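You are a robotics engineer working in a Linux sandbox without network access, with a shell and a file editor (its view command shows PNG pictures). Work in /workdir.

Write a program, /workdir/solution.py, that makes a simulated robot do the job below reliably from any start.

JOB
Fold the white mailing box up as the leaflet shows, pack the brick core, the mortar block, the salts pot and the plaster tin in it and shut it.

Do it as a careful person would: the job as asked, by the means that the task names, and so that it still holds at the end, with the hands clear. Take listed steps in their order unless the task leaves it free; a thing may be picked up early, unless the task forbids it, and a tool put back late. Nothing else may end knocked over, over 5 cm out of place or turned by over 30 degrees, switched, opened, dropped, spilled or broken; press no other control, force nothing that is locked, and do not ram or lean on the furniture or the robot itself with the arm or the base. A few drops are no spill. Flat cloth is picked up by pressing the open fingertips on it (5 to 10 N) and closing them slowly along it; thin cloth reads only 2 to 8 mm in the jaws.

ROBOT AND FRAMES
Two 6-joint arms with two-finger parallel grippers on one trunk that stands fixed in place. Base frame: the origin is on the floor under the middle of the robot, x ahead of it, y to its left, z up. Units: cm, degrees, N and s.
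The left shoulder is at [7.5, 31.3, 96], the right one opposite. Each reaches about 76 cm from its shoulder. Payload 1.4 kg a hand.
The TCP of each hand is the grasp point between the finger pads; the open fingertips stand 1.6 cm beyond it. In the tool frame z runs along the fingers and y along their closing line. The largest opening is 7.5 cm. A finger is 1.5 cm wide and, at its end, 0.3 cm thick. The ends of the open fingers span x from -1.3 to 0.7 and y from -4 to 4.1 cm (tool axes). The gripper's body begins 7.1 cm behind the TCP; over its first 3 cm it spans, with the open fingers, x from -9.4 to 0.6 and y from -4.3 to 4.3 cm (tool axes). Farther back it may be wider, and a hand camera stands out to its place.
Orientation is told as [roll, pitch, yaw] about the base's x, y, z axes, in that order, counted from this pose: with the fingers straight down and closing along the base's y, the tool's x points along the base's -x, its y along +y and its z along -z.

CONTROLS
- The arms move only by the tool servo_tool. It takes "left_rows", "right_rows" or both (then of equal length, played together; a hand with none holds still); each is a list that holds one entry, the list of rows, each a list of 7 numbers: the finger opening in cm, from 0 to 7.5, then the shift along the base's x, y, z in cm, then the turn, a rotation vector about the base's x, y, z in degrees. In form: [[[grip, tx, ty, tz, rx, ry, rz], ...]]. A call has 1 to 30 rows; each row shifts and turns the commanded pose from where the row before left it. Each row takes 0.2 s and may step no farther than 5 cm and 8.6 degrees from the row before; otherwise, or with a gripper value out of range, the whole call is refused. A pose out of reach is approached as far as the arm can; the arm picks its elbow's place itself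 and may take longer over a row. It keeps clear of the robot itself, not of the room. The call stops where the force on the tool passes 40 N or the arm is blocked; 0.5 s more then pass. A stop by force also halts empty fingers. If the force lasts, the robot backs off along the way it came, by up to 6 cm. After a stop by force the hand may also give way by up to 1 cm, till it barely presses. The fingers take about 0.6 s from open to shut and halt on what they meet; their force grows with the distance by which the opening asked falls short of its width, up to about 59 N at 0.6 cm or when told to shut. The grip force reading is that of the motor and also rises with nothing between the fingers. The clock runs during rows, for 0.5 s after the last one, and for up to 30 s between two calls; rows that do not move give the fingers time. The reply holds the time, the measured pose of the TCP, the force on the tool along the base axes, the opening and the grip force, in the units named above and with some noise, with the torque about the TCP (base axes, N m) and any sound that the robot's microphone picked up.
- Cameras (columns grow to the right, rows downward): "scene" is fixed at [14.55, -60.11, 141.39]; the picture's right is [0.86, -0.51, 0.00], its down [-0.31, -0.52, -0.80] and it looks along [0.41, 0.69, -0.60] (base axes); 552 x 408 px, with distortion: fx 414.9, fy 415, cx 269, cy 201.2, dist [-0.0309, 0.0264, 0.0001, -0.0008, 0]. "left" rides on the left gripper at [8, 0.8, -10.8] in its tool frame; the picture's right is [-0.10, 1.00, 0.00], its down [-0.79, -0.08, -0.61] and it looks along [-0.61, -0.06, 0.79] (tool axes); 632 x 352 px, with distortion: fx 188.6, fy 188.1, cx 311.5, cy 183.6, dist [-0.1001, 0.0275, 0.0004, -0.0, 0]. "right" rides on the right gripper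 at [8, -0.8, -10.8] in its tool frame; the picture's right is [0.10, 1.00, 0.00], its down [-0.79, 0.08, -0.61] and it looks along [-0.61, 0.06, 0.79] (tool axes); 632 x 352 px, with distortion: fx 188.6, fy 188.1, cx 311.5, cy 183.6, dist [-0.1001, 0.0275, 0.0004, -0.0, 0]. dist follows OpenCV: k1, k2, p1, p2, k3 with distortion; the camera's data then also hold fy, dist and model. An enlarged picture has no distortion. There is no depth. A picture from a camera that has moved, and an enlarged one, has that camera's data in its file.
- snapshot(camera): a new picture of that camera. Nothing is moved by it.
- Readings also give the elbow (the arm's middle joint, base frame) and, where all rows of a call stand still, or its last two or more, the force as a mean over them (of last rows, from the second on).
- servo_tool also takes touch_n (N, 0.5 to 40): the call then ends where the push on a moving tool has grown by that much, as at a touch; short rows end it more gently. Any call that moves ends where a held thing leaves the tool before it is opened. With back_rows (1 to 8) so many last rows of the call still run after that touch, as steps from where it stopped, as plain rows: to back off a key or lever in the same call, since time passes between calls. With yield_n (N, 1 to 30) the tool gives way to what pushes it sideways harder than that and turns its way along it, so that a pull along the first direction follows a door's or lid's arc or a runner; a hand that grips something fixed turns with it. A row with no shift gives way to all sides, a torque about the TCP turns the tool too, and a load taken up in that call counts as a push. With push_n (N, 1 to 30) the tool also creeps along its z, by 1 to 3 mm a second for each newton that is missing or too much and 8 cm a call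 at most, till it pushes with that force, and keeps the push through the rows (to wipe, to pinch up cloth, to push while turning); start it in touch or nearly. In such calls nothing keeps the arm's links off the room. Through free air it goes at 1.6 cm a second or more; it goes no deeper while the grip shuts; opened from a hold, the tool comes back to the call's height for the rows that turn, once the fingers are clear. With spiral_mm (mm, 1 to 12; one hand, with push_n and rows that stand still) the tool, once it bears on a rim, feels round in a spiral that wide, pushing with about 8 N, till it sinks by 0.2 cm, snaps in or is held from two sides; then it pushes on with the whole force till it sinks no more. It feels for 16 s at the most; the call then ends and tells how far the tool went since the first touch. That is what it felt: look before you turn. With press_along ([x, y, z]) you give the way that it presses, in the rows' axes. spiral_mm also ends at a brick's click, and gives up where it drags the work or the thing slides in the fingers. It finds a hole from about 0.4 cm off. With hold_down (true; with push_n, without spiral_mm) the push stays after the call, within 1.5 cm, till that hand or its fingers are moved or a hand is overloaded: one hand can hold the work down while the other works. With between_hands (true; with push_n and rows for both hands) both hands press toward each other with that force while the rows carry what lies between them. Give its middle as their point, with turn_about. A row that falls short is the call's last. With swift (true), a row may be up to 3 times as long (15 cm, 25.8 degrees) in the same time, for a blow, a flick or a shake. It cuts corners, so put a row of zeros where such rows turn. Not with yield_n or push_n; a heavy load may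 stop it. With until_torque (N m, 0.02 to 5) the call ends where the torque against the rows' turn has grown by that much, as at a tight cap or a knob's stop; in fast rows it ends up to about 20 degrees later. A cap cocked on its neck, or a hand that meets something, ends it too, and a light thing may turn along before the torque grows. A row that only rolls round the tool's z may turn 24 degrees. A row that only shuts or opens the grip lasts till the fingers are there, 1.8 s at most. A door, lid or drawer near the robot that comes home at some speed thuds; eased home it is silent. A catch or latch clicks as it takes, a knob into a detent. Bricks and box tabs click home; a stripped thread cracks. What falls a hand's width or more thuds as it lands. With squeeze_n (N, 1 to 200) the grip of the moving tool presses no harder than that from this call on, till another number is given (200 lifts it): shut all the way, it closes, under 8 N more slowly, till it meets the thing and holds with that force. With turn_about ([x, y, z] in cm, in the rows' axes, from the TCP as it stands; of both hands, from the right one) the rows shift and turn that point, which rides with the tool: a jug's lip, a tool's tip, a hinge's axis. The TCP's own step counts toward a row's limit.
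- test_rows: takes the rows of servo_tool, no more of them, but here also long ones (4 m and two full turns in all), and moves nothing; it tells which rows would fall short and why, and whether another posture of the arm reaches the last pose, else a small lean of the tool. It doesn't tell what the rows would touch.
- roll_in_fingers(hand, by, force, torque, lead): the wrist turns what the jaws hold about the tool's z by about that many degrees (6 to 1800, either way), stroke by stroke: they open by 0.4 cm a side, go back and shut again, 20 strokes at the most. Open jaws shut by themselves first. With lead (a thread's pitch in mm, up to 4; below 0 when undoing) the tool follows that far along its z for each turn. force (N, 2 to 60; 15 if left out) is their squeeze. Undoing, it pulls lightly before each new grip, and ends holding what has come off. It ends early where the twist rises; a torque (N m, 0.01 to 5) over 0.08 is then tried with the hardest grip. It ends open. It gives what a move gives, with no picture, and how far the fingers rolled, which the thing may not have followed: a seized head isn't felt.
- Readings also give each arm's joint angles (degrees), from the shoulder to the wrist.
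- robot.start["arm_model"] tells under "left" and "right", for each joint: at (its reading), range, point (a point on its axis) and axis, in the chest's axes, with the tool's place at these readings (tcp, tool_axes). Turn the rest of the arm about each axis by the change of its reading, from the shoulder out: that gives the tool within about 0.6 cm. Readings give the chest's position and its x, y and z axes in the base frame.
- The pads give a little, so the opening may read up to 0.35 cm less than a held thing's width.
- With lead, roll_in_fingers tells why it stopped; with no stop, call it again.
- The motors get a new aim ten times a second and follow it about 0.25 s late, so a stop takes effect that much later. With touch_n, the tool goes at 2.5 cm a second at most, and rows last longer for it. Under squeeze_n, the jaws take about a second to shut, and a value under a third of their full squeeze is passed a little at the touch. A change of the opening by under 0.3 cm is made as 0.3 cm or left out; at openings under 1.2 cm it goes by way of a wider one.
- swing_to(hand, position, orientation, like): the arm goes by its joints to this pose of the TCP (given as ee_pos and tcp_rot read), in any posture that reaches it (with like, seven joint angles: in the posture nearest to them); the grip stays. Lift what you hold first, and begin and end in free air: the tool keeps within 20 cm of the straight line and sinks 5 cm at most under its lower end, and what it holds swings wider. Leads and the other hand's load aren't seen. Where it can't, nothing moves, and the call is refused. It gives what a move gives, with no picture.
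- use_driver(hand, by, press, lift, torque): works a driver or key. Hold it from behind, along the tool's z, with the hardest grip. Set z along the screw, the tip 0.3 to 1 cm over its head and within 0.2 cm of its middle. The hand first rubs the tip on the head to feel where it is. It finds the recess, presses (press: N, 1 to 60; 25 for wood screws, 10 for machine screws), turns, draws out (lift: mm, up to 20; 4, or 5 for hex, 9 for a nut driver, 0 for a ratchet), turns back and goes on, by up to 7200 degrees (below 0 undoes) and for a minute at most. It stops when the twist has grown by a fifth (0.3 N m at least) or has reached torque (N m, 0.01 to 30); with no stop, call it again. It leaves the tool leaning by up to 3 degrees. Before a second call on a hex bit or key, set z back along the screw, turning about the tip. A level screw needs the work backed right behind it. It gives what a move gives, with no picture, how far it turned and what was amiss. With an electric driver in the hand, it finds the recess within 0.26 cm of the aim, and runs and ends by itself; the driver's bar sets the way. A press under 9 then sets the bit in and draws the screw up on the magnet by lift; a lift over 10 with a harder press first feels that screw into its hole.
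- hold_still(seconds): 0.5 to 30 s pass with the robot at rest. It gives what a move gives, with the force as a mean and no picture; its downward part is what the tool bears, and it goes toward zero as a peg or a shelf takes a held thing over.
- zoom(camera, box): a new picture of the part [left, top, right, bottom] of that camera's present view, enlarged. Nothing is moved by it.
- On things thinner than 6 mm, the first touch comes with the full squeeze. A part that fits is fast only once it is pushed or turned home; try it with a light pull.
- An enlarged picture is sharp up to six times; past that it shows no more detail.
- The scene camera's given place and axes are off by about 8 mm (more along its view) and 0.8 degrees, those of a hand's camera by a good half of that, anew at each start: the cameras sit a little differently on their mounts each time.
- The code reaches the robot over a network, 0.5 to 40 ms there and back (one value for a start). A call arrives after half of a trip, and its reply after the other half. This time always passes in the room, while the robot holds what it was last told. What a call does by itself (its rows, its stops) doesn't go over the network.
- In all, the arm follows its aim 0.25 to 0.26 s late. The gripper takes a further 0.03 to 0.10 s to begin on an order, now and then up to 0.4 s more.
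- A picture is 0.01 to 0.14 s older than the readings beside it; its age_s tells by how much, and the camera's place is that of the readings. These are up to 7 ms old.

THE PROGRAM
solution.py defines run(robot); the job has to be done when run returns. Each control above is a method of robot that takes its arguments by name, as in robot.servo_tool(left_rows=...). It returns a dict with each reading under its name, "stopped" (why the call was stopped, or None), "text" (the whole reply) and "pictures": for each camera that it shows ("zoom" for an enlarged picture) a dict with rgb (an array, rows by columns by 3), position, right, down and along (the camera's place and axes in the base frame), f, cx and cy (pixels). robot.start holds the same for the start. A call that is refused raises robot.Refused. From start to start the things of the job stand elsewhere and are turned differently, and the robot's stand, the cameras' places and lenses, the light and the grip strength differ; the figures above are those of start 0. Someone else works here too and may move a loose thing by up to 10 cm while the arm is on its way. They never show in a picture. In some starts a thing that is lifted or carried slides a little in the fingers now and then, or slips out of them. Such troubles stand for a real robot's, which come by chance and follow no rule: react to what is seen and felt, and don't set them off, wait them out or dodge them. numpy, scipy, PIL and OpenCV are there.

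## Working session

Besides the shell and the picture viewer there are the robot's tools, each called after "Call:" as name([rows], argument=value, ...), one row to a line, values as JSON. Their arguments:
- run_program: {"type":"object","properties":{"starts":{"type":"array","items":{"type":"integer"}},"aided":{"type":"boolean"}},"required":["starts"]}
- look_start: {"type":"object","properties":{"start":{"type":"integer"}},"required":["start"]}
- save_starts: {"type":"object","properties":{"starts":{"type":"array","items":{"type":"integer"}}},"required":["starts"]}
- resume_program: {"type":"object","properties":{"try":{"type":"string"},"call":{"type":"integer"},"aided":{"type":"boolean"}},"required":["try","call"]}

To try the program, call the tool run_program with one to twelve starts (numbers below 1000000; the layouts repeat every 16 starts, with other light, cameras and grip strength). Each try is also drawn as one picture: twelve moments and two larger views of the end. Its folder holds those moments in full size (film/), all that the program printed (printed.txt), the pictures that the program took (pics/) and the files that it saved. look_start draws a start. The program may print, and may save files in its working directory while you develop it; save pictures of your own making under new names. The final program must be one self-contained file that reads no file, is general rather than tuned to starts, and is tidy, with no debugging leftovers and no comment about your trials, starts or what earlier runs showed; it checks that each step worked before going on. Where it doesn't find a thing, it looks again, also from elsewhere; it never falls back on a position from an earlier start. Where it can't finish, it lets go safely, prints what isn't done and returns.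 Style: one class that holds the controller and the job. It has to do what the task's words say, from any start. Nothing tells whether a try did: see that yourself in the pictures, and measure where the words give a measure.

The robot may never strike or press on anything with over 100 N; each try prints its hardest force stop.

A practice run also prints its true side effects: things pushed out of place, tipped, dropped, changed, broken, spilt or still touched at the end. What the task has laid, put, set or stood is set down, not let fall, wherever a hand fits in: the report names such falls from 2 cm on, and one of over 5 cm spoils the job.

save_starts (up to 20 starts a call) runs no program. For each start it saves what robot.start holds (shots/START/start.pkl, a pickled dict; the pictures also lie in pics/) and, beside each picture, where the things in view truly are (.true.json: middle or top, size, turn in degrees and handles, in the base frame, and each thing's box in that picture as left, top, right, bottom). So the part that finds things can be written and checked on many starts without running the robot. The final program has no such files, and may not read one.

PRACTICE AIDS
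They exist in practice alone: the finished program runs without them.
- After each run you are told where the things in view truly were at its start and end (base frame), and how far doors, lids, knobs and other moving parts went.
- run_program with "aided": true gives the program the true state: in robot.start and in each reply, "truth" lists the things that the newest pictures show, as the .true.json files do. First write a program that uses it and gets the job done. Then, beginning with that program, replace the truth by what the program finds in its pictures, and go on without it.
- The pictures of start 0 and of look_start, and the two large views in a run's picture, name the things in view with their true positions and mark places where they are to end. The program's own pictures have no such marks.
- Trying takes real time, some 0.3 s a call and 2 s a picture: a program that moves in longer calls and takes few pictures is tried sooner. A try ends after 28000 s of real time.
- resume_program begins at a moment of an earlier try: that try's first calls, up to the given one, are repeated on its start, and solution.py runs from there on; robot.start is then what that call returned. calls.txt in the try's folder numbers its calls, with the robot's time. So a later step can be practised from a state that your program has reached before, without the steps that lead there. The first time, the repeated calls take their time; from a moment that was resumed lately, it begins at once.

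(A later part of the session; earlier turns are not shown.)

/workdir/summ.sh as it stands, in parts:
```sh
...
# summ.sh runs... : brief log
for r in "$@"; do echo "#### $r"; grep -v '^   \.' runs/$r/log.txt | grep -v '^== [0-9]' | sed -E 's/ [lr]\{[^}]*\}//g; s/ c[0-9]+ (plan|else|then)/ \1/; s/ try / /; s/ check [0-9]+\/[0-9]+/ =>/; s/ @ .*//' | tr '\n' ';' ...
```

Call:
run_program(starts=[49,51,52,54,55,56,57,58,62,63], aided=true)

```text
start 49: the program ran to its end; ended at 1340 s after 785 calls; force stops 0; side effects: none; picture: runs/066_start49/film.png
truly, at the start (base frame, cm): white mailing box middle [43.1, -2.1, 74.1], turned 24.0 degrees; brick core middle [45.5, 30.0, 75.4], turned -48.0 degrees; white mailing box inside top [43.0, -1.9, 74.3], turned 24.0 degrees; mortar block middle [50.8, 41.9, 75.4], turned 145.0 degrees; salts pot middle [40.0, -48.0, 75.5], turned 76.0 degrees; plaster tin middle [30.7, -33.3, 75.3], turned 85.0 degrees; white mailing box left side middle [31.3, -7.3, 74.1], turned to 0.0 degrees (shut 90.0, open 0.0); white mailing box left front ear middle [35.4, -16.7, 74.1], turned to -0.0 degrees (shut 90.0, open 0.0); white mailing box left back ear middle [27.2, 2.1, 74.1], turned to 0.0 degrees (shut 90.0, open 0.0); white mailing box front wall middle [47.3, -11.6, 74.1], turned to -0.0 degrees (shut 90.0, open 0.0); white mailing box left lid wing middle [24.0, 12.0, 74.1], turned to 0.0 degrees (shut 90.0, open 0.0); white mailing box wall top middle [48.6, -14.5, 74.1], turned to -0.0 degrees (shut 90.0, open 0.0); white mailing box inner wall middle [49.8, -17.3, 74.1], turned to -0.0 degrees (shut 90.0, open 0.0); white mailing box lid middle [34.9, 16.5, 74.1], turned to -0.0 degrees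 (shut 90.0, open 0.0); white mailing box back wall middle [38.9, 7.4, 74.1], turned to -0.0 degrees (shut 90.0, open 0.0); white mailing box lid flap middle [31.1, 25.1, 74.1], turned to 0.0 degrees (shut 90.0, open 0.0)
truly, at the end (base frame, cm): white mailing box middle [43.9, -17.9, 74.1], turned 0.0 degrees; white mailing box left front ear middle [36.6, -25.2, 76.9], turned to 89.6 degrees (shut 90.0, open 0.0); white mailing box wall top middle [43.8, -25.2, 79.7], turned to 87.8 degrees (shut 90.0, open 0.0); white mailing box front wall middle [43.8, -25.6, 76.9], turned to 89.5 degrees (shut 90.0, open 0.0); white mailing box inner wall middle [43.8, -24.9, 77.0], turned to 91.5 degrees (shut 90.0, open 0.0); white mailing box left side middle [33.7, -17.8, 76.9], turned to 89.7 degrees (shut 90.0, open 0.0); white mailing box left lid wing middle [34.3, -17.3, 77.2], turned to 91.3 degrees (shut 90.0, open 0.0); white mailing box lid middle [43.9, -17.2, 79.3], turned to 94.8 degrees (shut 90.0, open 0.0); white mailing box left back ear middle [36.7, -10.5, 76.9], turned to 89.5 degrees (shut 90.0, open 0.0); white mailing box back wall middle [44.0, -10.1, 76.9], turned to 87.9 degrees (shut 90.0, open 0.0); white mailing box right lid wing middle [53.6, -17.5, 77.2], turned to 90.9 degrees (shut 90.0, open 0.0); white mailing box right side middle [54.1, -18.0, 76.9], turned to 89.7 degrees (shut 90.0, open 0.0)
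truly, parts that move: white mailing box left side turns from 90 (shut) to 0 (open) degrees: 0 at the start, 0 to 141.2 on the way, 89.7 at the end; white mailing box left front ear turns from 90 (shut) to 0 (open) degrees: -0 at the start, -13.5 to 149.8 on the way, 89.6 at the end; white mailing box left back ear turns from 90 (shut) to 0 (open) degrees: 0 at the start, -13.5 to 151.5 on the way, 89.5 at the end; white mailing box front wall turns from 90 (shut) to 0 (open) degrees: -0 at the start, -0 to 91.9 on the way, 89.5 at the end; white mailing box left lid wing turns from 90 (shut) to 0 (open) degrees: 0 at the start, 0 to 154.4 on the way, 91.3 at the end; white mailing box wall top turns from 90 (shut) to 0 (open) degrees: -0 at the start, -0 to 97.4 on the way, 87.8 at the end; white mailing box inner wall turns from 90 (shut) to 0 (open) degrees: -0 at the start, -0 to 109.3 on the way, 91.5 at the end; white mailing box lid turns from 90 (shut) to 0 (open) degrees: -0 at the start, -1 to 94.8 on the way, 94.8 at the end

start 51: the program ran to its end; ended at 1268 s after 850 calls; force stops 3, the hardest at 40 N; side effects: lab mortar on the floor; picture: runs/066_start51/film.png
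truly, at the start (base frame, cm): white mailing box middle [50.1, 3.3, 74.1], turned -29.0 degrees; brick core middle [59.4, 38.1, 75.4], turned -84.0 degrees; white mailing box inside top [50.2, 3.5, 74.3], turned -29.0 degrees; mortar block middle [35.7, 22.5, 75.4], turned 105.0 degrees; salts pot middle [38.7, -24.9, 75.5], turned -95.0 degrees; plaster tin middle [62.0, -42.4, 75.3], turned -1.0 degrees; white mailing box left side middle [38.9, 9.7, 74.1], turned to 0.0 degrees (shut 90.0, open 0.0); white mailing box left front ear middle [33.9, 0.8, 74.1], turned to -0.0 degrees (shut 90.0, open 0.0); white mailing box left back ear middle [43.9, 18.6, 74.1], turned to 0.0 degrees (shut 90.0, open 0.0); white mailing box left lid wing middle [50.0, 27.1, 74.1], turned to 0.0 degrees (shut 90.0, open 0.0); white mailing box front wall middle [45.0, -5.7, 74.1], turned to -0.0 degrees (shut 90.0, open 0.0); white mailing box back wall middle [55.3, 12.4, 74.1], turned to -0.0 degrees (shut 90.0, open 0.0); white mailing box wall top middle [43.5, -8.4, 74.1], turned to -0.0 degrees (shut 90.0, open 0.0); white mailing box inner wall middle [42.0, -11.1, 74.1], turned to -0.0 degrees (shut 90.0, open 0.0); white mailing box lid middle [60.1, 21.0, 74.1], turned to 0.0 degrees (shut 90.0, open 0.0); white mailing box right side middle [61.4, -3.0, 74.1], turned to 0.0 degrees (shut 90.0, open 0.0)
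truly, at the end (base frame, cm): white mailing box middle [24.1, 16.8, 9.1], turned -174.0 degrees; brick core middle [59.4, 38.1, 75.4], turned -84.0 degrees; white mailing box inside top [24.1, 17.0, 8.9], turned -174.0 degrees; mortar block middle [7.0, 29.5, 2.0], turned 46.0 degrees; salts pot middle [41.8, -4.4, 75.5], turned 116.0 degrees; plaster tin middle [62.0, -42.4, 75.3], turned -1.0 degrees
truly, parts that move: white mailing box left side turns from 90 (shut) to 0 (open) degrees: 0 at the start, 0 to 153.3 on the way, 89.9 at the end; white mailing box left front ear turns from 90 (shut) to 0 (open) degrees: -0 at the start, -53.3 to 168.7 on the way, 94.5 at the end; white mailing box left back ear turns from 90 (shut) to 0 (open) degrees: 0 at the start, -53.2 to 161.8 on the way, 79.5 at the end; white mailing box left lid wing turns from 90 (shut) to 0 (open) degrees: 0 at the start, 0 to 1.4 on the way, 1.4 at the end; white mailing box front wall turns from 90 (shut) to 0 (open) degrees: -0 at the start, -0.1 to 90.8 on the way, 32.4 at the end; white mailing box back wall turns from 90 (shut) to 0 (open) degrees: -0 at the start, -6.5 to 7.9 on the way, -0.9 at the end; white mailing box wall top turns from 90 (shut) to 0 (open) degrees: -0 at the start, -3.5 to 95.6 on the way, 29.7 at the end; white mailing box inner wall turns from 90 (shut) to 0 (open) degrees: -0 at the start, -0 to 135.9 on the way, 74.5 at the end

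start 52: the program ran to its end; ended at 1432 s after 872 calls; force stops 0; side effects: lab box front is still touched; picture: runs/066_start52/film.png
truly, at the start (base frame, cm): white mailing box middle [38.9, 5.5, 74.1], turned -15.0 degrees; brick core middle [36.5, 40.1, 75.4], turned 109.0 degrees; white mailing box inside top [38.9, 5.7, 74.3], turned -15.0 degrees; mortar block middle [25.4, 44.5, 75.4], turned -167.0 degrees; salts pot middle [56.5, -30.1, 75.5], turned -125.0 degrees; plaster tin middle [38.5, -29.1, 75.3], turned -86.0 degrees; white mailing box left front ear middle [23.8, -1.2, 74.1], turned to -0.0 degrees (shut 90.0, open 0.0); white mailing box wall top middle [35.5, -7.6, 74.1], turned to -0.0 degrees (shut 90.0, open 0.0); white mailing box front wall middle [36.3, -4.6, 74.1], turned to -0.0 degrees (shut 90.0, open 0.0); white mailing box inner wall middle [34.7, -10.5, 74.1], turned to -0.0 degrees (shut 90.0, open 0.0); white mailing box left back ear middle [29.0, 18.7, 74.1], turned to 0.0 degrees (shut 90.0, open 0.0); white mailing box left side middle [26.4, 8.7, 74.1], turned to 0.0 degrees (shut 90.0, open 0.0); white mailing box left lid wing middle [32.6, 28.5, 74.1], turned to 0.0 degrees (shut 90.0, open 0.0); white mailing box back wall middle [41.5, 15.6, 74.1], turned to -0.0 degrees (shut 90.0, open 0.0); white mailing box lid middle [44.0, 25.2, 74.1], turned to 0.0 degrees (shut 90.0, open 0.0); white mailing box right front ear middle [48.8, -7.7, 74.1], turned to -0.0 degrees (shut 90.0, open 0.0)
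truly, at the end (base frame, cm): white mailing box middle [50.6, -8.9, 74.1], turned 9.0 degrees; plaster tin middle [43.8, -7.6, 75.6], turned -122.0 degrees; white mailing box front wall middle [51.8, -16.5, 76.9], turned to 89.5 degrees (shut 90.0, open 0.0); white mailing box inner wall middle [51.7, -15.8, 77.0], turned to 90.5 degrees (shut 90.0, open 0.0); white mailing box wall top middle [51.8, -16.2, 79.7], turned to 88.8 degrees (shut 90.0, open 0.0); white mailing box lid flap middle [49.8, -3.8, 93.9], turned to 18.6 degrees (shut 90.0, open 0.0); white mailing box lid middle [49.2, -0.2, 85.3], turned to 55.9 degrees (shut 90.0, open 0.0); white mailing box left lid wing middle [40.0, -3.8, 85.0], turned to 90.8 degrees (shut 90.0, open 0.0); white mailing box left side middle [40.5, -10.6, 76.9], turned to 89.4 degrees (shut 90.0, open 0.0); white mailing box right lid wing middle [59.0, -0.7, 85.0], turned to 91.2 degrees (shut 90.0, open 0.0); white mailing box right side middle [60.6, -7.3, 76.9], turned to 89.4 degrees (shut 90.0, open 0.0); white mailing box back wall middle [49.1, 0.3, 76.3], turned to 52.1 degrees (shut 90.0, open 0.0); white mailing box left back ear middle [42.3, -2.9, 76.9], turned to 89.7 degrees (shut 90.0, open 0.0); white mailing box right back ear middle [56.6, -0.5, 76.9], turned to 89.6 degrees (shut 90.0, open 0.0); leaflet middle [73.1, -4.8, 87.3], turned -86.0 degrees
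truly, parts that move: white mailing box left front ear turns from 90 (shut) to 0 (open) degrees: -0 at the start, -24.9 to 148 on the way, 89.6 at the end; white mailing box wall top turns from 90 (shut) to 0 (open) degrees: -0 at the start, -1.9 to 98.3 on the way, 88.8 at the end; white mailing box front wall turns from 90 (shut) to 0 (open) degrees: -0 at the start, -0 to 91.4 on the way, 89.5 at the end; white mailing box inner wall turns from 90 (shut) to 0 (open) degrees: -0 at the start, -1.4 to 108.7 on the way, 90.5 at the end; white mailing box left back ear turns from 90 (shut) to 0 (open) degrees: 0 at the start, -24.8 to 150.2 on the way, 89.7 at the end; white mailing box left side turns from 90 (shut) to 0 (open) degrees: 0 at the start, 0 to 145.3 on the way, 89.4 at the end; white mailing box left lid wing turns from 90 (shut) to 0 (open) degrees: 0 at the start, 0 to 154.5 on the way, 90.8 at the end; white mailing box back wall turns from 90 (shut) to 0 (open) degrees: -0 at the start, -1.4 to 90.5 on the way, 52.1 at the end

start 54: the program ran to its end; ended at 83 s after 65 calls; force stops 0; side effects: none; picture: runs/066_start54/film.png
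truly, at the start (base frame, cm): white mailing box middle [51.1, 3.8, 74.1], turned 26.0 degrees; brick core middle [31.9, 38.5, 75.4], turned -84.0 degrees; white mailing box inside top [51.0, 3.9, 74.3], turned 26.0 degrees; mortar block middle [52.0, 43.0, 75.4], turned 3.0 degrees; salts pot middle [41.3, -32.2, 75.5], turned 2.0 degrees; plaster tin middle [66.3, -30.6, 75.3], turned -144.0 degrees; white mailing box left lid wing middle [31.4, 17.1, 74.1], turned to 0.0 degrees (shut 90.0, open 0.0); white mailing box lid middle [42.1, 22.0, 74.1], turned to 0.0 degrees (shut 90.0, open 0.0); white mailing box lid flap middle [37.9, 30.5, 74.1], turned to 0.0 degrees (shut 90.0, open 0.0); white mailing box left back ear middle [35.0, 7.2, 74.1], turned to 0.0 degrees (shut 90.0, open 0.0); white mailing box back wall middle [46.5, 13.1, 74.1], turned to -0.0 degrees (shut 90.0, open 0.0); white mailing box right lid wing middle [52.5, 27.5, 74.1], turned to 0.0 degrees (shut 90.0, open 0.0); white mailing box left side middle [39.5, -2.0, 74.1], turned to 0.0 degrees (shut 90.0, open 0.0); white mailing box right back ear middle [58.1, 18.7, 74.1], turned to 0.0 degrees (shut 90.0, open 0.0); white mailing box left front ear middle [44.1, -11.2, 74.1], turned to -0.0 degrees (shut 90.0, open 0.0); white mailing box right side middle [62.7, 9.5, 74.1], turned to 0.0 degrees (shut 90.0, open 0.0)
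truly, at the end (base frame, cm): white mailing box middle [51.1, 3.8, 74.1], turned 26.0 degrees; brick core middle [31.9, 38.5, 75.4], turned -84.0 degrees; white mailing box inside top [51.0, 3.9, 74.3], turned 26.0 degrees; mortar block middle [52.0, 43.0, 75.4], turned 3.0 degrees; salts pot middle [41.3, -32.2, 75.5], turned 2.0 degrees; plaster tin middle [66.3, -30.6, 75.3], turned -144.0 degrees; white mailing box lid flap middle [37.9, 30.5, 74.1], turned to 0.0 degrees (shut 90.0, open 0.0); white mailing box lid middle [42.1, 22.0, 74.1], turned to 0.0 degrees (shut 90.0, open 0.0); white mailing box left lid wing middle [31.4, 17.1, 74.1], turned to 0.0 degrees (shut 90.0, open 0.0); white mailing box right lid wing middle [52.5, 27.5, 74.1], turned to 0.0 degrees (shut 90.0, open 0.0); white mailing box left front ear middle [44.1, -11.2, 74.1], turned to -0.0 degrees (shut 90.0, open 0.0); white mailing box back wall middle [46.5, 13.1, 74.1], turned to -0.0 degrees (shut 90.0, open 0.0); white mailing box left back ear middle [35.0, 7.2, 74.1], turned to 0.0 degrees (shut 90.0, open 0.0); white mailing box right back ear middle [58.1, 18.7, 74.1], turned to 0.0 degrees (shut 90.0, open 0.0)
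truly, parts that move: white mailing box left lid wing turns from 90 (shut) to 0 (open) degrees: 0 at the start, 0 to 0 on the way, 0 at the end; white mailing box lid turns from 90 (shut) to 0 (open) degrees: 0 at the start, 0 to 0 on the way, 0 at the end; white mailing box lid flap turns from 90 (shut) to 0 (open) degrees: 0 at the start, 0 to 0 on the way, 0 at the end; white mailing box left back ear turns from 90 (shut) to 0 (open) degrees: 0 at the start, 0 to 0 on the way, 0 at the end; white mailing box back wall turns from 90 (shut) to 0 (open) degrees: -0 at the start, -0 to -0 on the way, -0 at the end; white mailing box right lid wing turns from 90 (shut) to 0 (open) degrees: 0 at the start, 0 to 0 on the way, 0 at the end; white mailing box left side turns from 90 (shut) to 0 (open) degrees: 0 at the start, 0 to 0 on the way, 0 at the end; white mailing box right back ear turns from 90 (shut) to 0 (open) degrees: 0 at the start, 0 to 0 on the way, 0 at the end

start 55: the program ran to its end; ended at 1360 s after 804 calls; force stops 0; side effects: none; picture: runs/066_start55/film.png
truly, at the start (base frame, cm): white mailing box middle [39.1, 1.2, 74.1], turned -4.0 degrees; brick core middle [49.7, 40.2, 75.4], turned -180.0 degrees; white mailing box inside top [39.1, 1.4, 74.3], turned -4.0 degrees; mortar block middle [50.3, 50.4, 75.4], turned 10.0 degrees; salts pot middle [42.3, -36.2, 75.5], turned -155.0 degrees; plaster tin middle [35.8, -25.7, 75.3], turned 140.0 degrees; white mailing box left lid wing middle [28.8, 22.6, 74.1], turned to 0.0 degrees (shut 90.0, open 0.0); white mailing box lid middle [40.5, 21.5, 74.1], turned to 0.0 degrees (shut 90.0, open 0.0); white mailing box left front ear middle [25.5, -8.1, 74.1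], turned to -0.0 degrees (shut 90.0, open 0.0); white mailing box left back ear middle [26.9, 12.3, 74.1], turned to 0.0 degrees (shut 90.0, open 0.0); white mailing box back wall middle [39.8, 11.6, 74.1], turned to -0.0 degrees (shut 90.0, open 0.0); white mailing box lid flap middle [41.2, 30.9, 74.1], turned to 0.0 degrees (shut 90.0, open 0.0); white mailing box left side middle [26.2, 2.1, 74.1], turned to 0.0 degrees (shut 90.0, open 0.0); white mailing box front wall middle [38.3, -9.2, 74.1], turned to -0.0 degrees (shut 90.0, open 0.0); white mailing box wall top middle [38.1, -12.3, 74.1], turned to -0.0 degrees (shut 90.0, open 0.0); white mailing box inner wall middle [37.9, -15.3, 74.1], turned to -0.0 degrees (shut 90.0, open 0.0)
truly, at the end (base frame, cm): white mailing box middle [46.9, -10.6, 74.1], turned 7.0 degrees; white mailing box wall top middle [47.8, -17.9, 79.7], turned to 80.3 degrees (shut 90.0, open 0.0); white mailing box left side middle [36.8, -11.9, 76.9], turned to 89.7 degrees (shut 90.0, open 0.0); white mailing box front wall middle [47.8, -18.2, 76.9], turned to 89.6 degrees (shut 90.0, open 0.0); white mailing box left lid wing middle [37.2, -11.4, 77.2], turned to 90.2 degrees (shut 90.0, open 0.0); white mailing box inner wall middle [47.8, -17.5, 77.1], turned to 98.9 degrees (shut 90.0, open 0.0); white mailing box lid middle [46.8, -9.9, 79.4], turned to 94.5 degrees (shut 90.0, open 0.0)
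truly, parts that move: white mailing box left lid wing turns from 90 (shut) to 0 (open) degrees: 0 at the start, 0 to 152.4 on the way, 90.2 at the end; white mailing box lid turns from 90 (shut) to 0 (open) degrees: 0 at the start, -1.7 to 94.5 on the way, 94.5 at the end; white mailing box left front ear turns from 90 (shut) to 0 (open) degrees: -0 at the start, -21.7 to 149.5 on the way, 89.6 at the end; white mailing box left back ear turns from 90 (shut) to 0 (open) degrees: 0 at the start, -21.6 to 159.8 on the way, 89.8 at the end; white mailing box back wall turns from 90 (shut) to 0 (open) degrees: -0 at the start, -1.4 to 90.5 on the way, 87.9 at the end; white mailing box lid flap turns from 90 (shut) to 0 (open) degrees: 0 at the start, -10.9 to 113.2 on the way, 85.3 at the end; white mailing box left side turns from 90 (shut) to 0 (open) degrees: 0 at the start, 0 to 144.1 on the way, 89.7 at the end; white mailing box front wall turns from 90 (shut) to 0 (open) degrees: -0 at the start, -0 to 90.7 on the way, 89.6 at the end

start 56: the program ran to its end; ended at 1396 s after 822 calls; force stops 0; side effects: none; picture: runs/066_start56/film.png
truly, at the start (base frame, cm): white mailing box middle [34.5, -4.3, 74.1], turned -4.0 degrees; brick core middle [30.4, 44.7, 75.4], turned -50.0 degrees; white mailing box inside top [34.6, -4.1, 74.3], turned -4.0 degrees; mortar block middle [28.7, 33.0, 75.4], turned -94.0 degrees; salts pot middle [45.8, -27.7, 75.5], turned -62.0 degrees; plaster tin middle [36.7, -35.8, 75.3], turned -37.0 degrees; white mailing box wall top middle [33.5, -17.8, 74.1], turned to -0.0 degrees (shut 90.0, open 0.0); white mailing box inner wall middle [33.3, -20.8, 74.1], turned to -0.0 degrees (shut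 90.0, open 0.0); white mailing box front wall middle [33.8, -14.7, 74.1], turned to -0.0 degrees (shut 90.0, open 0.0); white mailing box lid middle [36.1, 16.0, 74.1], turned to 0.0 degrees (shut 90.0, open 0.0); white mailing box lid flap middle [36.8, 25.4, 74.1], turned to 0.0 degrees (shut 90.0, open 0.0); white mailing box right front ear middle [46.6, -15.5, 74.1], turned to -0.0 degrees (shut 90.0, open 0.0); white mailing box right lid wing middle [47.9, 15.4, 74.1], turned to 0.0 degrees (shut 90.0, open 0.0); white mailing box left lid wing middle [24.4, 17.2, 74.1], turned to 0.0 degrees (shut 90.0, open 0.0); white mailing box left front ear middle [20.9, -13.6, 74.1], turned to -0.0 degrees (shut 90.0, open 0.0); white mailing box back wall middle [35.3, 6.1, 74.1], turned to -0.0 degrees (shut 90.0, open 0.0)
truly, at the end (base frame, cm): white mailing box middle [45.8, -14.3, 74.1], turned 4.0 degrees; white mailing box left front ear middle [39.1, -22.1, 76.9], turned to 89.6 degrees (shut 90.0, open 0.0); white mailing box wall top middle [46.2, -21.6, 79.7], turned to 86.8 degrees (shut 90.0, open 0.0); white mailing box front wall middle [46.3, -22.0, 76.9], turned to 89.5 degrees (shut 90.0, open 0.0); white mailing box left side middle [35.7, -14.9, 76.9], turned to 90.6 degrees (shut 90.0, open 0.0); white mailing box inner wall middle [46.2, -21.2, 77.0], turned to 92.4 degrees (shut 90.0, open 0.0); white mailing box left lid wing middle [36.1, -14.4, 77.2], turned to 91.6 degrees (shut 90.0, open 0.0); white mailing box lid middle [45.7, -13.6, 79.3], turned to 94.8 degrees (shut 90.0, open 0.0); white mailing box back wall middle [45.3, -6.5, 76.9], turned to 87.9 degrees (shut 90.0, open 0.0); white mailing box right side middle [55.9,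 -13.6, 76.9], turned to 90.3 degrees (shut 90.0, open 0.0)
truly, parts that move: white mailing box wall top turns from 90 (shut) to 0 (open) degrees: -0 at the start, -2 to 97.8 on the way, 86.8 at the end; white mailing box inner wall turns from 90 (shut) to 0 (open) degrees: -0 at the start, -1.4 to 110 on the way, 92.4 at the end; white mailing box front wall turns from 90 (shut) to 0 (open) degrees: -0 at the start, -0 to 91 on the way, 89.5 at the end; white mailing box lid turns from 90 (shut) to 0 (open) degrees: 0 at the start, -0.5 to 94.8 on the way, 94.8 at the end; white mailing box lid flap turns from 90 (shut) to 0 (open) degrees: 0 at the start, -12.8 to 111.8 on the way, 85 at the end; white mailing box right front ear turns from 90 (shut) to 0 (open) degrees: -0 at the start, -75.8 to 149.8 on the way, 89.6 at the end; white mailing box right lid wing turns from 90 (shut) to 0 (open) degrees: 0 at the start, 0 to 149.6 on the way, 89.2 at the end; white mailing box left lid wing turns from 90 (shut) to 0 (open) degrees: 0 at the start, 0 to 155.1 on the way, 91.6 at the end

start 57: the program ran to its end; ended at 1378 s after 833 calls; force stops 0; side effects: none; picture: runs/066_start57/film.png
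truly, at the start (base frame, cm): white mailing box middle [34.8, -6.1, 74.1], turned 35.0 degrees; brick core middle [30.9, 33.1, 75.4], turned 28.0 degrees; white mailing box inside top [34.7, -6.0, 74.3], turned 35.0 degrees; mortar block middle [54.2, 32.6, 75.4], turned -105.0 degrees; salts pot middle [44.9, -38.0, 75.5], turned 83.0 degrees; plaster tin middle [28.2, -36.4, 75.3], turned 119.0 degrees; white mailing box right lid wing middle [32.6, 17.6, 74.1], turned to 0.0 degrees (shut 90.0, open 0.0); white mailing box back wall middle [28.8, 2.4, 74.1], turned to -0.0 degrees (shut 90.0, open 0.0); white mailing box lid middle [23.2, 10.5, 74.1], turned to -0.0 degrees (shut 90.0, open 0.0); white mailing box right back ear middle [39.5, 9.7, 74.1], turned to 0.0 degrees (shut 90.0, open 0.0); white mailing box left side middle [24.2, -13.5, 74.1], turned to 0.0 degrees (shut 90.0, open 0.0); white mailing box left front ear middle [30.1, -21.9, 74.1], turned to -0.0 degrees (shut 90.0, open 0.0); white mailing box front wall middle [40.7, -14.7, 74.1], turned to -0.0 degrees (shut 90.0, open 0.0); white mailing box lid flap middle [17.8, 18.3, 74.1], turned to 0.0 degrees (shut 90.0, open 0.0); white mailing box right side middle [45.4, 1.3, 74.1], turned to -0.0 degrees (shut 90.0, open 0.0); white mailing box wall top middle [42.5, -17.2, 74.1], turned to -0.0 degrees (shut 90.0, open 0.0)
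truly, at the end (base frame, cm): white mailing box middle [47.8, -8.4, 74.1], turned 11.0 degrees; white mailing box left front ear middle [42.1, -17.0, 76.9], turned to 89.6 degrees (shut 90.0, open 0.0); white mailing box wall top middle [49.2, -15.7, 79.7], turned to 89.1 degrees (shut 90.0, open 0.0); white mailing box left side middle [37.8, -10.4, 76.9], turned to 89.7 degrees (shut 90.0, open 0.0); white mailing box left lid wing middle [38.2, -9.8, 77.2], turned to 90.5 degrees (shut 90.0, open 0.0); white mailing box front wall middle [49.3, -16.0, 76.9], turned to 89.5 degrees (shut 90.0, open 0.0); white mailing box inner wall middle [49.2, -15.3, 77.0], turned to 90.2 degrees (shut 90.0, open 0.0); white mailing box lid middle [47.7, -7.8, 79.3], turned to 94.8 degrees (shut 90.0, open 0.0); white mailing box left back ear middle [39.3, -2.6, 76.9], turned to 89.5 degrees (shut 90.0, open 0.0)
truly, parts that move: white mailing box right lid wing turns from 90 (shut) to 0 (open) degrees: 0 at the start, 0 to 152.1 on the way, 90.8 at the end; white mailing box back wall turns from 90 (shut) to 0 (open) degrees: -0 at the start, -1.4 to 90.5 on the way, 87.9 at the end; white mailing box lid turns from 90 (shut) to 0 (open) degrees: -0 at the start, -1.6 to 94.8 on the way, 94.8 at the end; white mailing box right back ear turns from 90 (shut) to 0 (open) degrees: 0 at the start, -73.2 to 149.9 on the way, 89.5 at the end; white mailing box left side turns from 90 (shut) to 0 (open) degrees: 0 at the start, 0 to 153.1 on the way, 89.7 at the end; white mailing box left front ear turns from 90 (shut) to 0 (open) degrees: -0 at the start, -52.6 to 157 on the way, 89.6 at the end; white mailing box front wall turns from 90 (shut) to 0 (open) degrees: -0 at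 the start, -0 to 90.6 on the way, 89.5 at the end; white mailing box lid flap turns from 90 (shut) to 0 (open) degrees: 0 at the start, -9.5 to 112.6 on the way, 85 at the end

start 58: the program ran to its end; ended at 1518 s after 927 calls; force stops 0; side effects: none; picture: runs/066_start58/film.png
truly, at the start (base frame, cm): white mailing box middle [47.0, 10.7, 74.1], turned 148.0 degrees; brick core middle [31.4, 35.0, 75.4], turned -139.0 degrees; white mailing box inside top [47.0, 10.5, 74.3], turned 148.0 degrees; mortar block middle [43.9, 46.7, 75.4], turned -43.0 degrees; salts pot middle [47.5, -22.6, 75.5], turned -111.0 degrees; plaster tin middle [31.1, -33.2, 75.3], turned 142.0 degrees; white mailing box right side middle [36.1, 17.5, 74.1], turned to 0.0 degrees (shut 90.0, open 0.0); white mailing box right back ear middle [30.7, 8.8, 74.1], turned to 0.0 degrees (shut 90.0, open 0.0); white mailing box right front ear middle [41.5, 26.2, 74.1], turned to -0.0 degrees (shut 90.0, open 0.0); white mailing box right lid wing middle [26.1, -0.6, 74.1], turned to 0.0 degrees (shut 90.0, open 0.0); white mailing box back wall middle [41.5, 1.8, 74.1], turned to -0.0 degrees (shut 90.0, open 0.0); white mailing box front wall middle [52.6, 19.5, 74.1], turned to -0.0 degrees (shut 90.0, open 0.0); white mailing box lid middle [36.3, -6.6, 74.1], turned to 0.0 degrees (shut 90.0, open 0.0); white mailing box wall top middle [54.2, 22.1, 74.1], turned to -0.0 degrees (shut 90.0, open 0.0); white mailing box lid flap middle [31.3, -14.6, 74.1], turned to -0.0 degrees (shut 90.0, open 0.0); white mailing box inner wall middle [55.8, 24.7, 74.1], turned to -0.0 degrees (shut 90.0, open 0.0)
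truly, at the end (base frame, cm): white mailing box middle [44.2, 4.9, 74.1], turned 155.0 degrees; white mailing box right side middle [34.9, 9.1, 76.9], turned to 89.7 degrees (shut 90.0, open 0.0); white mailing box right lid wing middle [35.1, 8.5, 77.2], turned to 89.0 degrees (shut 90.0, open 0.0); white mailing box wall top middle [47.3, 11.5, 79.7], turned to 76.8 degrees (shut 90.0, open 0.0); white mailing box front wall middle [47.4, 11.8, 76.9], turned to 89.6 degrees (shut 90.0, open 0.0); white mailing box inner wall middle [47.1, 11.2, 77.1], turned to 102.2 degrees (shut 90.0, open 0.0); white mailing box lid middle [43.9, 4.2, 79.3], turned to 94.8 degrees (shut 90.0, open 0.0)
truly, parts that move: white mailing box right side turns from 90 (shut) to 0 (open) degrees: 0 at the start, 0 to 139.8 on the way, 89.7 at the end; white mailing box right back ear turns from 90 (shut) to 0 (open) degrees: 0 at the start, -10.6 to 154.9 on the way, 89.7 at the end; white mailing box right front ear turns from 90 (shut) to 0 (open) degrees: -0 at the start, -10.6 to 155.2 on the way, 89.6 at the end; white mailing box right lid wing turns from 90 (shut) to 0 (open) degrees: 0 at the start, 0 to 149.6 on the way, 89 at the end; white mailing box back wall turns from 90 (shut) to 0 (open) degrees: -0 at the start, -1.4 to 90.5 on the way, 87.9 at the end; white mailing box front wall turns from 90 (shut) to 0 (open) degrees: -0 at the start, -0 to 91.2 on the way, 89.6 at the end; white mailing box lid turns from 90 (shut) to 0 (open) degrees: 0 at the start, -3.4 to 94.8 on the way, 94.8 at the end; white mailing box wall top turns from 90 (shut) to 0 (open) degrees: -0 at the start, -0 to 91.2 on the way, 76.8 at the end

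start 62: the program ran to its end; ended at 1387 s after 905 calls; force stops 0; side effects: lab box is still touched; picture: runs/066_start62/film.png
truly, at the start (base frame, cm): white mailing box middle [49.7, -4.2, 74.1], turned 22.0 degrees; brick core middle [44.8, 38.7, 75.4], turned 161.0 degrees; white mailing box inside top [49.6, -4.1, 74.3], turned 22.0 degrees; mortar block middle [35.7, 45.1, 75.4], turned 121.0 degrees; salts pot middle [47.5, -33.6, 75.5], turned -178.0 degrees; plaster tin middle [57.2, -36.7, 75.3], turned 135.0 degrees; white mailing box left lid wing middle [31.0, 10.5, 74.1], turned to 0.0 degrees (shut 90.0, open 0.0); white mailing box left front ear middle [41.6, -18.6, 74.1], turned to -0.0 degrees (shut 90.0, open 0.0); white mailing box left side middle [37.7, -9.1, 74.1], turned to 0.0 degrees (shut 90.0, open 0.0); white mailing box left back ear middle [33.9, 0.4, 74.1], turned to 0.0 degrees (shut 90.0, open 0.0); white mailing box lid middle [42.0, 14.6, 74.1], turned to 0.0 degrees (shut 90.0, open 0.0); white mailing box lid flap middle [38.5, 23.4, 74.1], turned to 0.0 degrees (shut 90.0, open 0.0); white mailing box back wall middle [45.8, 5.4, 74.1], turned to -0.0 degrees (shut 90.0, open 0.0); white mailing box front wall middle [53.6, -13.9, 74.1], turned to -0.0 degrees (shut 90.0, open 0.0); white mailing box wall top middle [54.8, -16.8, 74.1], turned to -0.0 degrees (shut 90.0, open 0.0); white mailing box inner wall middle [55.9, -19.6, 74.1], turned to -0.0 degrees (shut 90.0, open 0.0)
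truly, at the end (base frame, cm): white mailing box middle [24.2, 33.4, 80.3], turned 177.0 degrees; brick core middle [44.8, 38.7, 75.4], turned 161.0 degrees; white mailing box inside top [24.3, 33.2, 80.4], turned 177.0 degrees; mortar block middle [35.8, 45.2, 75.4], turned 121.0 degrees; salts pot middle [47.5, -33.6, 75.5], turned -178.0 degrees; plaster tin middle [57.2, -36.7, 75.3], turned 135.0 degrees; white mailing box right lid wing middle [14.4, 13.1, 87.3], turned to -51.1 degrees (shut 90.0, open 0.0); white mailing box right back ear middle [19.4, 26.1, 86.7], turned to 83.7 degrees (shut 90.0, open 0.0); white mailing box inner wall middle [28.1, 42.2, 85.4], turned to 74.6 degrees (shut 90.0, open 0.0); white mailing box right front ear middle [20.0, 41.0, 86.3], turned to 89.9 degrees (shut 90.0, open 0.0); white mailing box right side middle [17.4, 33.9, 88.2], turned to 91.2 degrees (shut 90.0, open 0.0); white mailing box wall top middle [27.2, 44.5, 83.9], turned to 23.0 degrees (shut 90.0, open 0.0); white mailing box lid middle [24.4, 13.3, 82.3], turned to 12.2 degrees (shut 90.0, open 0.0); white mailing box front wall middle [25.8, 42.7, 81.9], turned to 52.4 degrees (shut 90.0, open 0.0); white mailing box back wall middle [23.8, 23.0, 80.6], turned to 1.7 degrees (shut 90.0, open 0.0); white mailing box lid flap middle [25.3, 4.1, 84.5], turned to 1.1 degrees (shut 90.0, open 0.0)
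truly, parts that move: white mailing box left lid wing turns from 90 (shut) to 0 (open) degrees: 0 at the start, 0 to 1.3 on the way, 1.2 at the end; white mailing box left front ear turns from 90 (shut) to 0 (open) degrees: -0 at the start, -30.3 to 158 on the way, 89.2 at the end; white mailing box left side turns from 90 (shut) to 0 (open) degrees: 0 at the start, 0 to 147.4 on the way, 88.6 at the end; white mailing box left back ear turns from 90 (shut) to 0 (open) degrees: 0 at the start, -30.2 to 152.9 on the way, 74 at the end; white mailing box lid turns from 90 (shut) to 0 (open) degrees: 0 at the start, -1.3 to 36.6 on the way, 12.2 at the end; white mailing box lid flap turns from 90 (shut) to 0 (open) degrees: 0 at the start, -0.6 to 1.1 on the way, 1.1 at the end; white mailing box back wall turns from 90 (shut) to 0 (open) degrees: -0 at the start, -1.4 to 18 on the way, 1.7 at the end; white mailing box front wall turns from 90 (shut) to 0 (open) degrees: -0 at the start, -0 to 90.9 on the way, 52.4 at the end

start 63: the program ran to its end; ended at 1348 s after 824 calls; force stops 0; side effects: lab box front is still touched; picture: runs/066_start63/film.png
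truly, at the start (base frame, cm): white mailing box middle [43.5, -9.1, 74.1], turned 31.0 degrees; brick core middle [47.5, 28.5, 75.4], turned 34.0 degrees; white mailing box inside top [43.4, -9.0, 74.3], turned 31.0 degrees; mortar block middle [30.1, 30.8, 75.4], turned 28.0 degrees; salts pot middle [37.7, -31.9, 75.5], turned 67.0 degrees; plaster tin middle [51.7, -36.9, 75.3], turned 79.0 degrees; white mailing box lid middle [33.1, 8.3, 74.1], turned to -0.0 degrees (shut 90.0, open 0.0); white mailing box lid flap middle [28.2, 16.4, 74.1], turned to 0.0 degrees (shut 90.0, open 0.0); white mailing box back wall middle [38.1, -0.2, 74.1], turned to -0.0 degrees (shut 90.0, open 0.0); white mailing box left lid wing middle [22.8, 2.6, 74.1], turned to 0.0 degrees (shut 90.0, open 0.0); white mailing box right lid wing middle [43.0, 14.7, 74.1], turned to 0.0 degrees (shut 90.0, open 0.0); white mailing box left side middle [32.4, -15.7, 74.1], turned to 0.0 degrees (shut 90.0, open 0.0); white mailing box left front ear middle [37.7, -24.5, 74.1], turned to -0.0 degrees (shut 90.0, open 0.0); white mailing box left back ear middle [27.2, -6.9, 74.1], turned to 0.0 degrees (shut 90.0, open 0.0); white mailing box right back ear middle [49.3, 6.3, 74.1], turned to 0.0 degrees (shut 90.0, open 0.0); white mailing box front wall middle [48.8, -18.1, 74.1], turned to -0.0 degrees (shut 90.0, open 0.0)
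truly, at the end (base frame, cm): white mailing box middle [49.4, -15.0, 74.1], turned 4.0 degrees; brick core middle [46.7, -16.6, 75.7], turned -10.0 degrees; white mailing box inside top [49.4, -14.9, 74.3], turned 4.0 degrees; mortar block middle [43.4, -12.5, 75.7], turned -42.0 degrees; salts pot middle [51.3, -11.6, 75.8], turned 46.0 degrees; plaster tin middle [55.5, -16.6, 75.6], turned 70.0 degrees; white mailing box front wall middle [49.9, -22.7, 76.9], turned to 89.6 degrees (shut 90.0, open 0.0); white mailing box inner wall middle [49.8, -22.0, 77.1], turned to 98.4 degrees (shut 90.0, open 0.0); white mailing box wall top middle [49.8, -22.4, 79.7], turned to 80.8 degrees (shut 90.0, open 0.0); white mailing box lid flap middle [49.0, -9.2, 94.3], turned to 2.3 degrees (shut 90.0, open 0.0); white mailing box lid middle [48.8, -6.2, 85.3], turned to 56.0 degrees (shut 90.0, open 0.0); white mailing box left lid wing middle [39.1, -8.9, 85.0], turned to 85.2 degrees (shut 90.0, open 0.0); white mailing box left side middle [39.2, -15.7, 76.9], turned to 88.9 degrees (shut 90.0, open 0.0); white mailing box right side middle [59.6, -14.4, 76.9], turned to 88.8 degrees (shut 90.0, open 0.0); white mailing box right lid wing middle [58.7, -7.7, 85.0], turned to 87.4 degrees (shut 90.0, open 0.0); white mailing box left back ear middle [41.7, -8.3, 77.0], turned to 92.4 degrees (shut 90.0, open 0.0)
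truly, parts that move: white mailing box lid turns from 90 (shut) to 0 (open) degrees: -0 at the start, -0.7 to 91.8 on the way, 56 at the end; white mailing box lid flap turns from 90 (shut) to 0 (open) degrees: 0 at the start, -30 to 112 on the way, 2.3 at the end; white mailing box back wall turns from 90 (shut) to 0 (open) degrees: -0 at the start, -1.4 to 90.5 on the way, 63.8 at the end; white mailing box left lid wing turns from 90 (shut) to 0 (open) degrees: 0 at the start, 0 to 150.4 on the way, 85.2 at the end; white mailing box right lid wing turns from 90 (shut) to 0 (open) degrees: 0 at the start, 0 to 153 on the way, 87.4 at the end; white mailing box left side turns from 90 (shut) to 0 (open) degrees: 0 at the start, 0 to 150.8 on the way, 88.9 at the end; white mailing box left front ear turns from 90 (shut) to 0 (open) degrees: -0 at the start, -44.6 to 155.1 on the way, 89.6 at the end; white mailing box left back ear turns from 90 (shut) to 0 (open) degrees: 0 at the start, -44.6 to 154.6 on the way, 92.4 at the end
```

```bash
cd /workdir; tail -8 runs/066_start54/log.txt | cut -c1-200; for s in 49 51 52 55 56 57 58 62 63; do echo "## $s: $(grep -c 'try raise_side' runs/066_start$s/log.txt) side tries; $(awk '/^== 9 /{p=1} /^== 11 /{p=0} p' runs/066_start$s/log.txt | grep -v '^   \.\|holds\|^== ' | sed -E 's/ [lr]\{[^}]*\}//g; s/ c[0-9]+ / /; s/check [0-9]+\/[0-9]+/=>/; s/ @ .*//; s/stopped in row [0-9]+ //; s/; the commanded.*//' | tr '\n' ';' | tr -s ' ' | cut -c1-900)"; done
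```

```text
e 1632, in fold
    self.persist(step, name, done=lambda: self.angle(name) >= good, enough=lambda: self.angle(name) >= enough)
    ~~~~~~~~~~~~^^^^^^^^^^^^^^^^^^^^^^^^^^^^^^^^^^^^^^^^^^^^^^^^^^^^^^^^^^^^^^^^^^^^^^^^^^^^^^^^^^^^^^^^^^^^^^
  File "solution.py", line 1629, in persist
    raise Unfinished(" ".join([step.__name__.replace("_", " "), *arguments]))
<run_path>.Unfinished: raise side side-

== end call 65 t=53 cpu=32 at=51.1,3.8,26/0
## 49: 4 side tries;  try raise_front front; plan 0.7; => front=30; plan 2.0; => front=51 top=1 inner=2; try roll_front; plan 5.2; else 4.9 SLIDE{x:-3.6 y:-0.28 turn:0.93}; gap 0.83 56; rock 0 14 0.88 18; rock 5 14 0.95 17; rock 10 14 1.1 18; rock 10 28 1.1 28; rock 10 200 0.94 56; => front=88 top=78 inner=101; plan 0.3; ## heard: click, click; => front=89 top=91 inner=89;
## 51: 2 side tries;  try raise_front front; plan 3.6; => front=29; plan 3.4; ## far as the arm can: row 2 (row 2: the arm would meet the other arm; short by 0.3 cm and 0.0 degrees); setback the arm would meet the other arm; => ; try raise_front front; plan 3.5; => front=51 top=1 inner=1; try roll_front; plan 7.1; else 5.4 SLIDE{x:-3.1 y:3.9 turn:22}; plan 0.7; => ; then 4.5; setback the card didn't move as it should; => ; try roll_front; plan 4.3; ## stopped (right hand): the held thing left the tool; ## stopped (right hand): the arm was blocked; setback (right hand): the arm was blocked; POSE OFF [ 42.17 5.45 -62.8 ] [44.8, 6.2] -62.0; => ; try roll_front; plan 5.8; else 4.2 SLIDE{x:-2.2 y:-1.2 turn:13}; plan 1.0; => ; then 3.7; ## stopped (right hand): the held thing left the tool; setback the card didn't move as it should; => ; try roll_front; plan 4.9; else 3.8 SLIDE{x:-0.12 y:-0.064 turn:-1.9}; ## stop
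## 52: 4 side tries;  try raise_front front; plan 0.6; => front=30; plan 1.4; => front=19 top=-1 inner=-1; try raise_front front; plan 1.8; => front=52 top=2 inner=2; try roll_front; plan 3.9; gap 0.83 54; rock 0 14 0.9 17; rock 8.5 14 1 16; rock 17 14 1.2 18; rock 17 28 1.2 27; rock 17 200 0.93 54; => front=90 top=80 inner=99; plan 0.2; ## heard: click, click; => front=90 top=91 inner=89;
## 55: 4 side tries;  try raise_front front; plan 1.1; => front=29; plan 1.5; => front=16 top=-2 inner=-1; try raise_front front; plan 0.9; => front=51 top=2 inner=2; try roll_front; plan 3.1; gap 0.85 51; rock 0 14 0.89 18; rock 12 14 1.2 16; ## heard: click, click; rock 24 14 1.9 16; => front=89 top=80 inner=99;
## 56: 2 side tries;  try raise_front front; plan 1.4; => front=30; plan 2.5; => front=18 top=-1 inner=-1; try raise_front front; plan 2.2; => front=52 top=2 inner=2; try roll_front; plan 4.9; else 5.4 SLIDE{x:-2.8 y:-2.9 turn:24}; gap 0.86 30; rock 0 14 0.86 31; rock 5 14 0.92 34; rock 10 14 1 17; rock 10 28 1 26; rock 10 200 0.95 53; => front=88 top=79 inner=100; plan 1.2; ## heard: click, click; => front=89 top=91 inner=90;
## 57: 2 side tries;  try raise_front front; plan 0.3; => front=29; plan 3.0; => front=51 top=2 inner=2; try roll_front; plan 6.1; else 4.1 SLIDE{x:-5.2 y:6.4 turn:-4.2}; plan 0.1; => ; then 3.7; gap 0.89 27; rock 0 14 0.89 28; rock 12 14 0.96 33; rock 24 14 1.9 18; rock 24 28 1.9 29; rock 24 200 1.8 51; => front=89 top=69 inner=109; plan 0.1; ## heard: click, click; => front=89 top=92 inner=88;
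## 58: 7 side tries;  try raise_front front; plan 46.9; else 2.0 SLIDE{x:1.6 y:-0.96 turn:40}; plan 0.1; => ; then 0.7; => front=30; plan 2.6; => front=52 top=1 inner=1; try roll_front; plan 6.2; else 4.4 SLIDE{x:-5 y:-4.6 turn:5.6}; plan 0.1; => ; then 4.1; gap 0.88 24; rock 0 14 0.88 24; rock 12 14 1.3 17; ## heard: click, click; rock 24 14 2.3 18; => front=89 top=78 inner=101;
## 62: 4 side tries;  try raise_front front; plan 49.7; else 1.7 SLIDE{x:1.4 y:0.75 turn:37}; plan 0.5; => ; then 0.5; => front=30; plan 1.7; => front=55 top=2 inner=2; try roll_front; plan 3.6; ## stopped (left hand): the held thing left the tool; ## stopped (left hand): the arm was blocked (hand on something outside); setback (left hand): the arm was blocked (hand on something outside); POSE OFF [ 44.55 -4.07 135.49] [44.6, -1.6] 142.0; => ; try roll_front; plan 3.9; snagged left 4.8 54; ## stopped (left hand): the held thing left the tool; ## stopped (left hand): the held thing left the tool; gap 0.84 33; rock 0 14 0.84 33; rock 12 14 1.3 15; rock 24 14 2.2 16; rock 24 28 2.2 29; rock 24 200 2.2 56; => front=88 top=45 inner=108; plan 0.1; POSE OFF [ 42.61 -1.63 141.4 ] [45.1, -4.5] 138.0; POSE OFF [ 44.54 -4.35 138.45] [47.5, -3.9] 135.0; => front=48 top=23 inner=74; try roll_front; plan 5.6; else 4.9 SLI
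## 63: 2 side tries;  try raise_front front; plan 0.6; => front=30; plan 1.6; => front=18 top=-1 inner=-1; try raise_front front; plan 1.6; => front=51 top=2 inner=2; try roll_front; plan 3.1; gap 0.85 57; rock 0 14 0.9 15; ## heard: click, click; rock 12 14 1.2 16; => front=88 top=80 inner=99;
```

```bash
cd /workdir && grep -v '^   \.' runs/066_start54/log.txt | sed -n 2,9p | cut -c1-200; echo; awk '/^== 9 /{p=1} /^== 10 /{p=0} p' runs/066_start55/log.txt | cut -c1-130 | sed -n 3,42p
```

```text
== 1 call 35 t=53 cpu=3
 c35 try raise_side side-
 c35 plan 21.0 l{place:-3.8 slant:-30 flip:-0.46} r{u:2 v:-3.2 heading:97 lean:-45 effort:0.8}
 c35 setback the hands can't get there
 c38 check 699/723  @ 51.0 3.8 26.8
 c38 try raise_side side-
 c38 plan 16.6 r{place:-4 slant:35 flip:-0.41} l{u:3.4 v:3.5 heading:-112 lean:-36 effort:0.96}
 c38 setback the hands can't get there

 c395 plan 1.1 r{u:12 v:-4.4 heading:178 flip:0.1}
   . c401 r z2.3 -0.0 0.2 -0.1 F 0.3 -0.1 -1.7 g 4.09 | 
   . c405 r z2.8 0.1 0.2 0.4 F 0.4 0.0 -2.3 | at=39.4,3.2,-10/1
   . c406 r z2.4 0.3 0.4 0.2 F 0.2 0.3 -12.6 g 0.22 | front=6 at=39.3,3.1,-10/6
   . c407 r z2.8 0.2 0.4 0.2 F -0.0 0.2 -11.6 g 0.22 | front=13 at=39.3,3.0,-10/13
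   . c408 r z3.1 0.3 0.4 0.2 F -0.3 -0.1 -10.3 g 0.22 | front=20 at=39.2,2.7,-10/20
   . c409 r z3.3 0.3 0.4 0.2 F -0.4 -0.4 -9.7 g 0.22 | front=27 at=39.1,2.4,-10/27
   . c410 r z3.5 0.3 0.3 0.3 F -0.4 -0.6 -9.2 g 0.22 | front=34 at=39.1,1.9,-10/34
   . c411 r z3.7 0.3 0.3 0.3 F -0.3 -0.6 -9.6 g 0.22 | front=41 at=39.0,1.3,-10/41
   . c412 r z3.7 0.3 0.3 0.3 F -0.3 -1.1 -8.8 g 0.22 | front=48 at=38.8,0.7,-10/48
   . c413 r z3.6 0.3 0.2 0.2 F -0.2 -0.6 -10.6 g 0.22 | front=55 at=38.7,-0.1,-10/55
   . c415 r | front=30 at=39.4,3.3,-11/1
   . c416 r | at=39.4,3.3,-11/0
 c419 check 643/755 front=29 @ 38.9 3.4 -10.2
 c419 plan 1.5 r{place:-1.2 slant:-8.8 spin:10 lean:34 follow:19} l{u:-2.8 v:4 heading:-60 lean:-19 effort:0.96}
   . c423 l z0.3 -0.6 0.2 0.1 F 0.6 -0.9 -11.4 g 6.0 | 
   . c424 l z0.1 -0.4 0.1 0.1 F 0.4 -1.1 -18.6 g 6.0 | 
 c424 holds 18 22
   . c429 r | front=7 top=-2
   . c433 r z1.3 0.1 0.2 -0.1 F -0.1 -1.1 1.0 | 
   . c434 r z1.9 0.3 0.9 0.4 F -0.0 -1.4 2.1 | front=12
   . c435 r z1.8 0.3 1.0 0.3 F -0.5 -3.3 2.2 | 
   . c436 r z1.5 0.3 0.6 0.1 F -0.8 -3.2 1.9 | front=9
   . c437 r z2.2 -0.5 -0.1 -0.5 F -0.3 -1.7 1.6 | front=13
   . c438 r z2.8 0.1 0.3 0.1 F -0.2 -1.9 3.3 | front=16
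   . c439 r z4.0 0.1 0.5 0.2 F -0.4 -2.5 2.6 | 
   . c440 r z4.7 -0.1 0.2 -0.1 F -0.3 -2.2 2.8 | 
   . c441 r z5.7 0.0 0.3 0.1 F -0.2 -1.3 1.5 | 
   . c442 r z6.4 0.1 0.2 0.2 F -0.2 -0.8 0.8 | 
   . c443 r z6.2 -0.2 -0.2 -0.5 F -0.1 -0.5 0.1 | 
   . c444 r z7.0 0.2 0.8 0.0 F -0.1 -0.7 1.2 | 
   . c445 r z6.8 -0.0 0.6 -0.2 F -0.0 -1.0 1.3 | 
   . c446 r z6.4 -0.2 0.0 -0.6 F -0.2 -1.2 1.9 | 
   . c447 r z6.5 -0.0 0.1 -0.5 F 0.1 -0.3 0.6 | 
 c453 check 405/466 front=16 top=-2 inner=-1 @ 38.9 3.4 -10.3
 c453 try raise_front front
 c453 plan 0.9 r{place:1.5 slant:2.1 spin:35 lean:20 follow:0.91} l{u:1.7 v:3.6 heading:-122 lean:-25 effort:1}
   . c456 l z0.3 -0.2 0.1 0.1 F 0.5 -0.8 -11.6 g 5.98 | 
   . c457 l z0.1 -0.1 0.1 0.1 F 0.2 -0.7 -17.8 g 5.98 | 
 c457 holds 19 22
```

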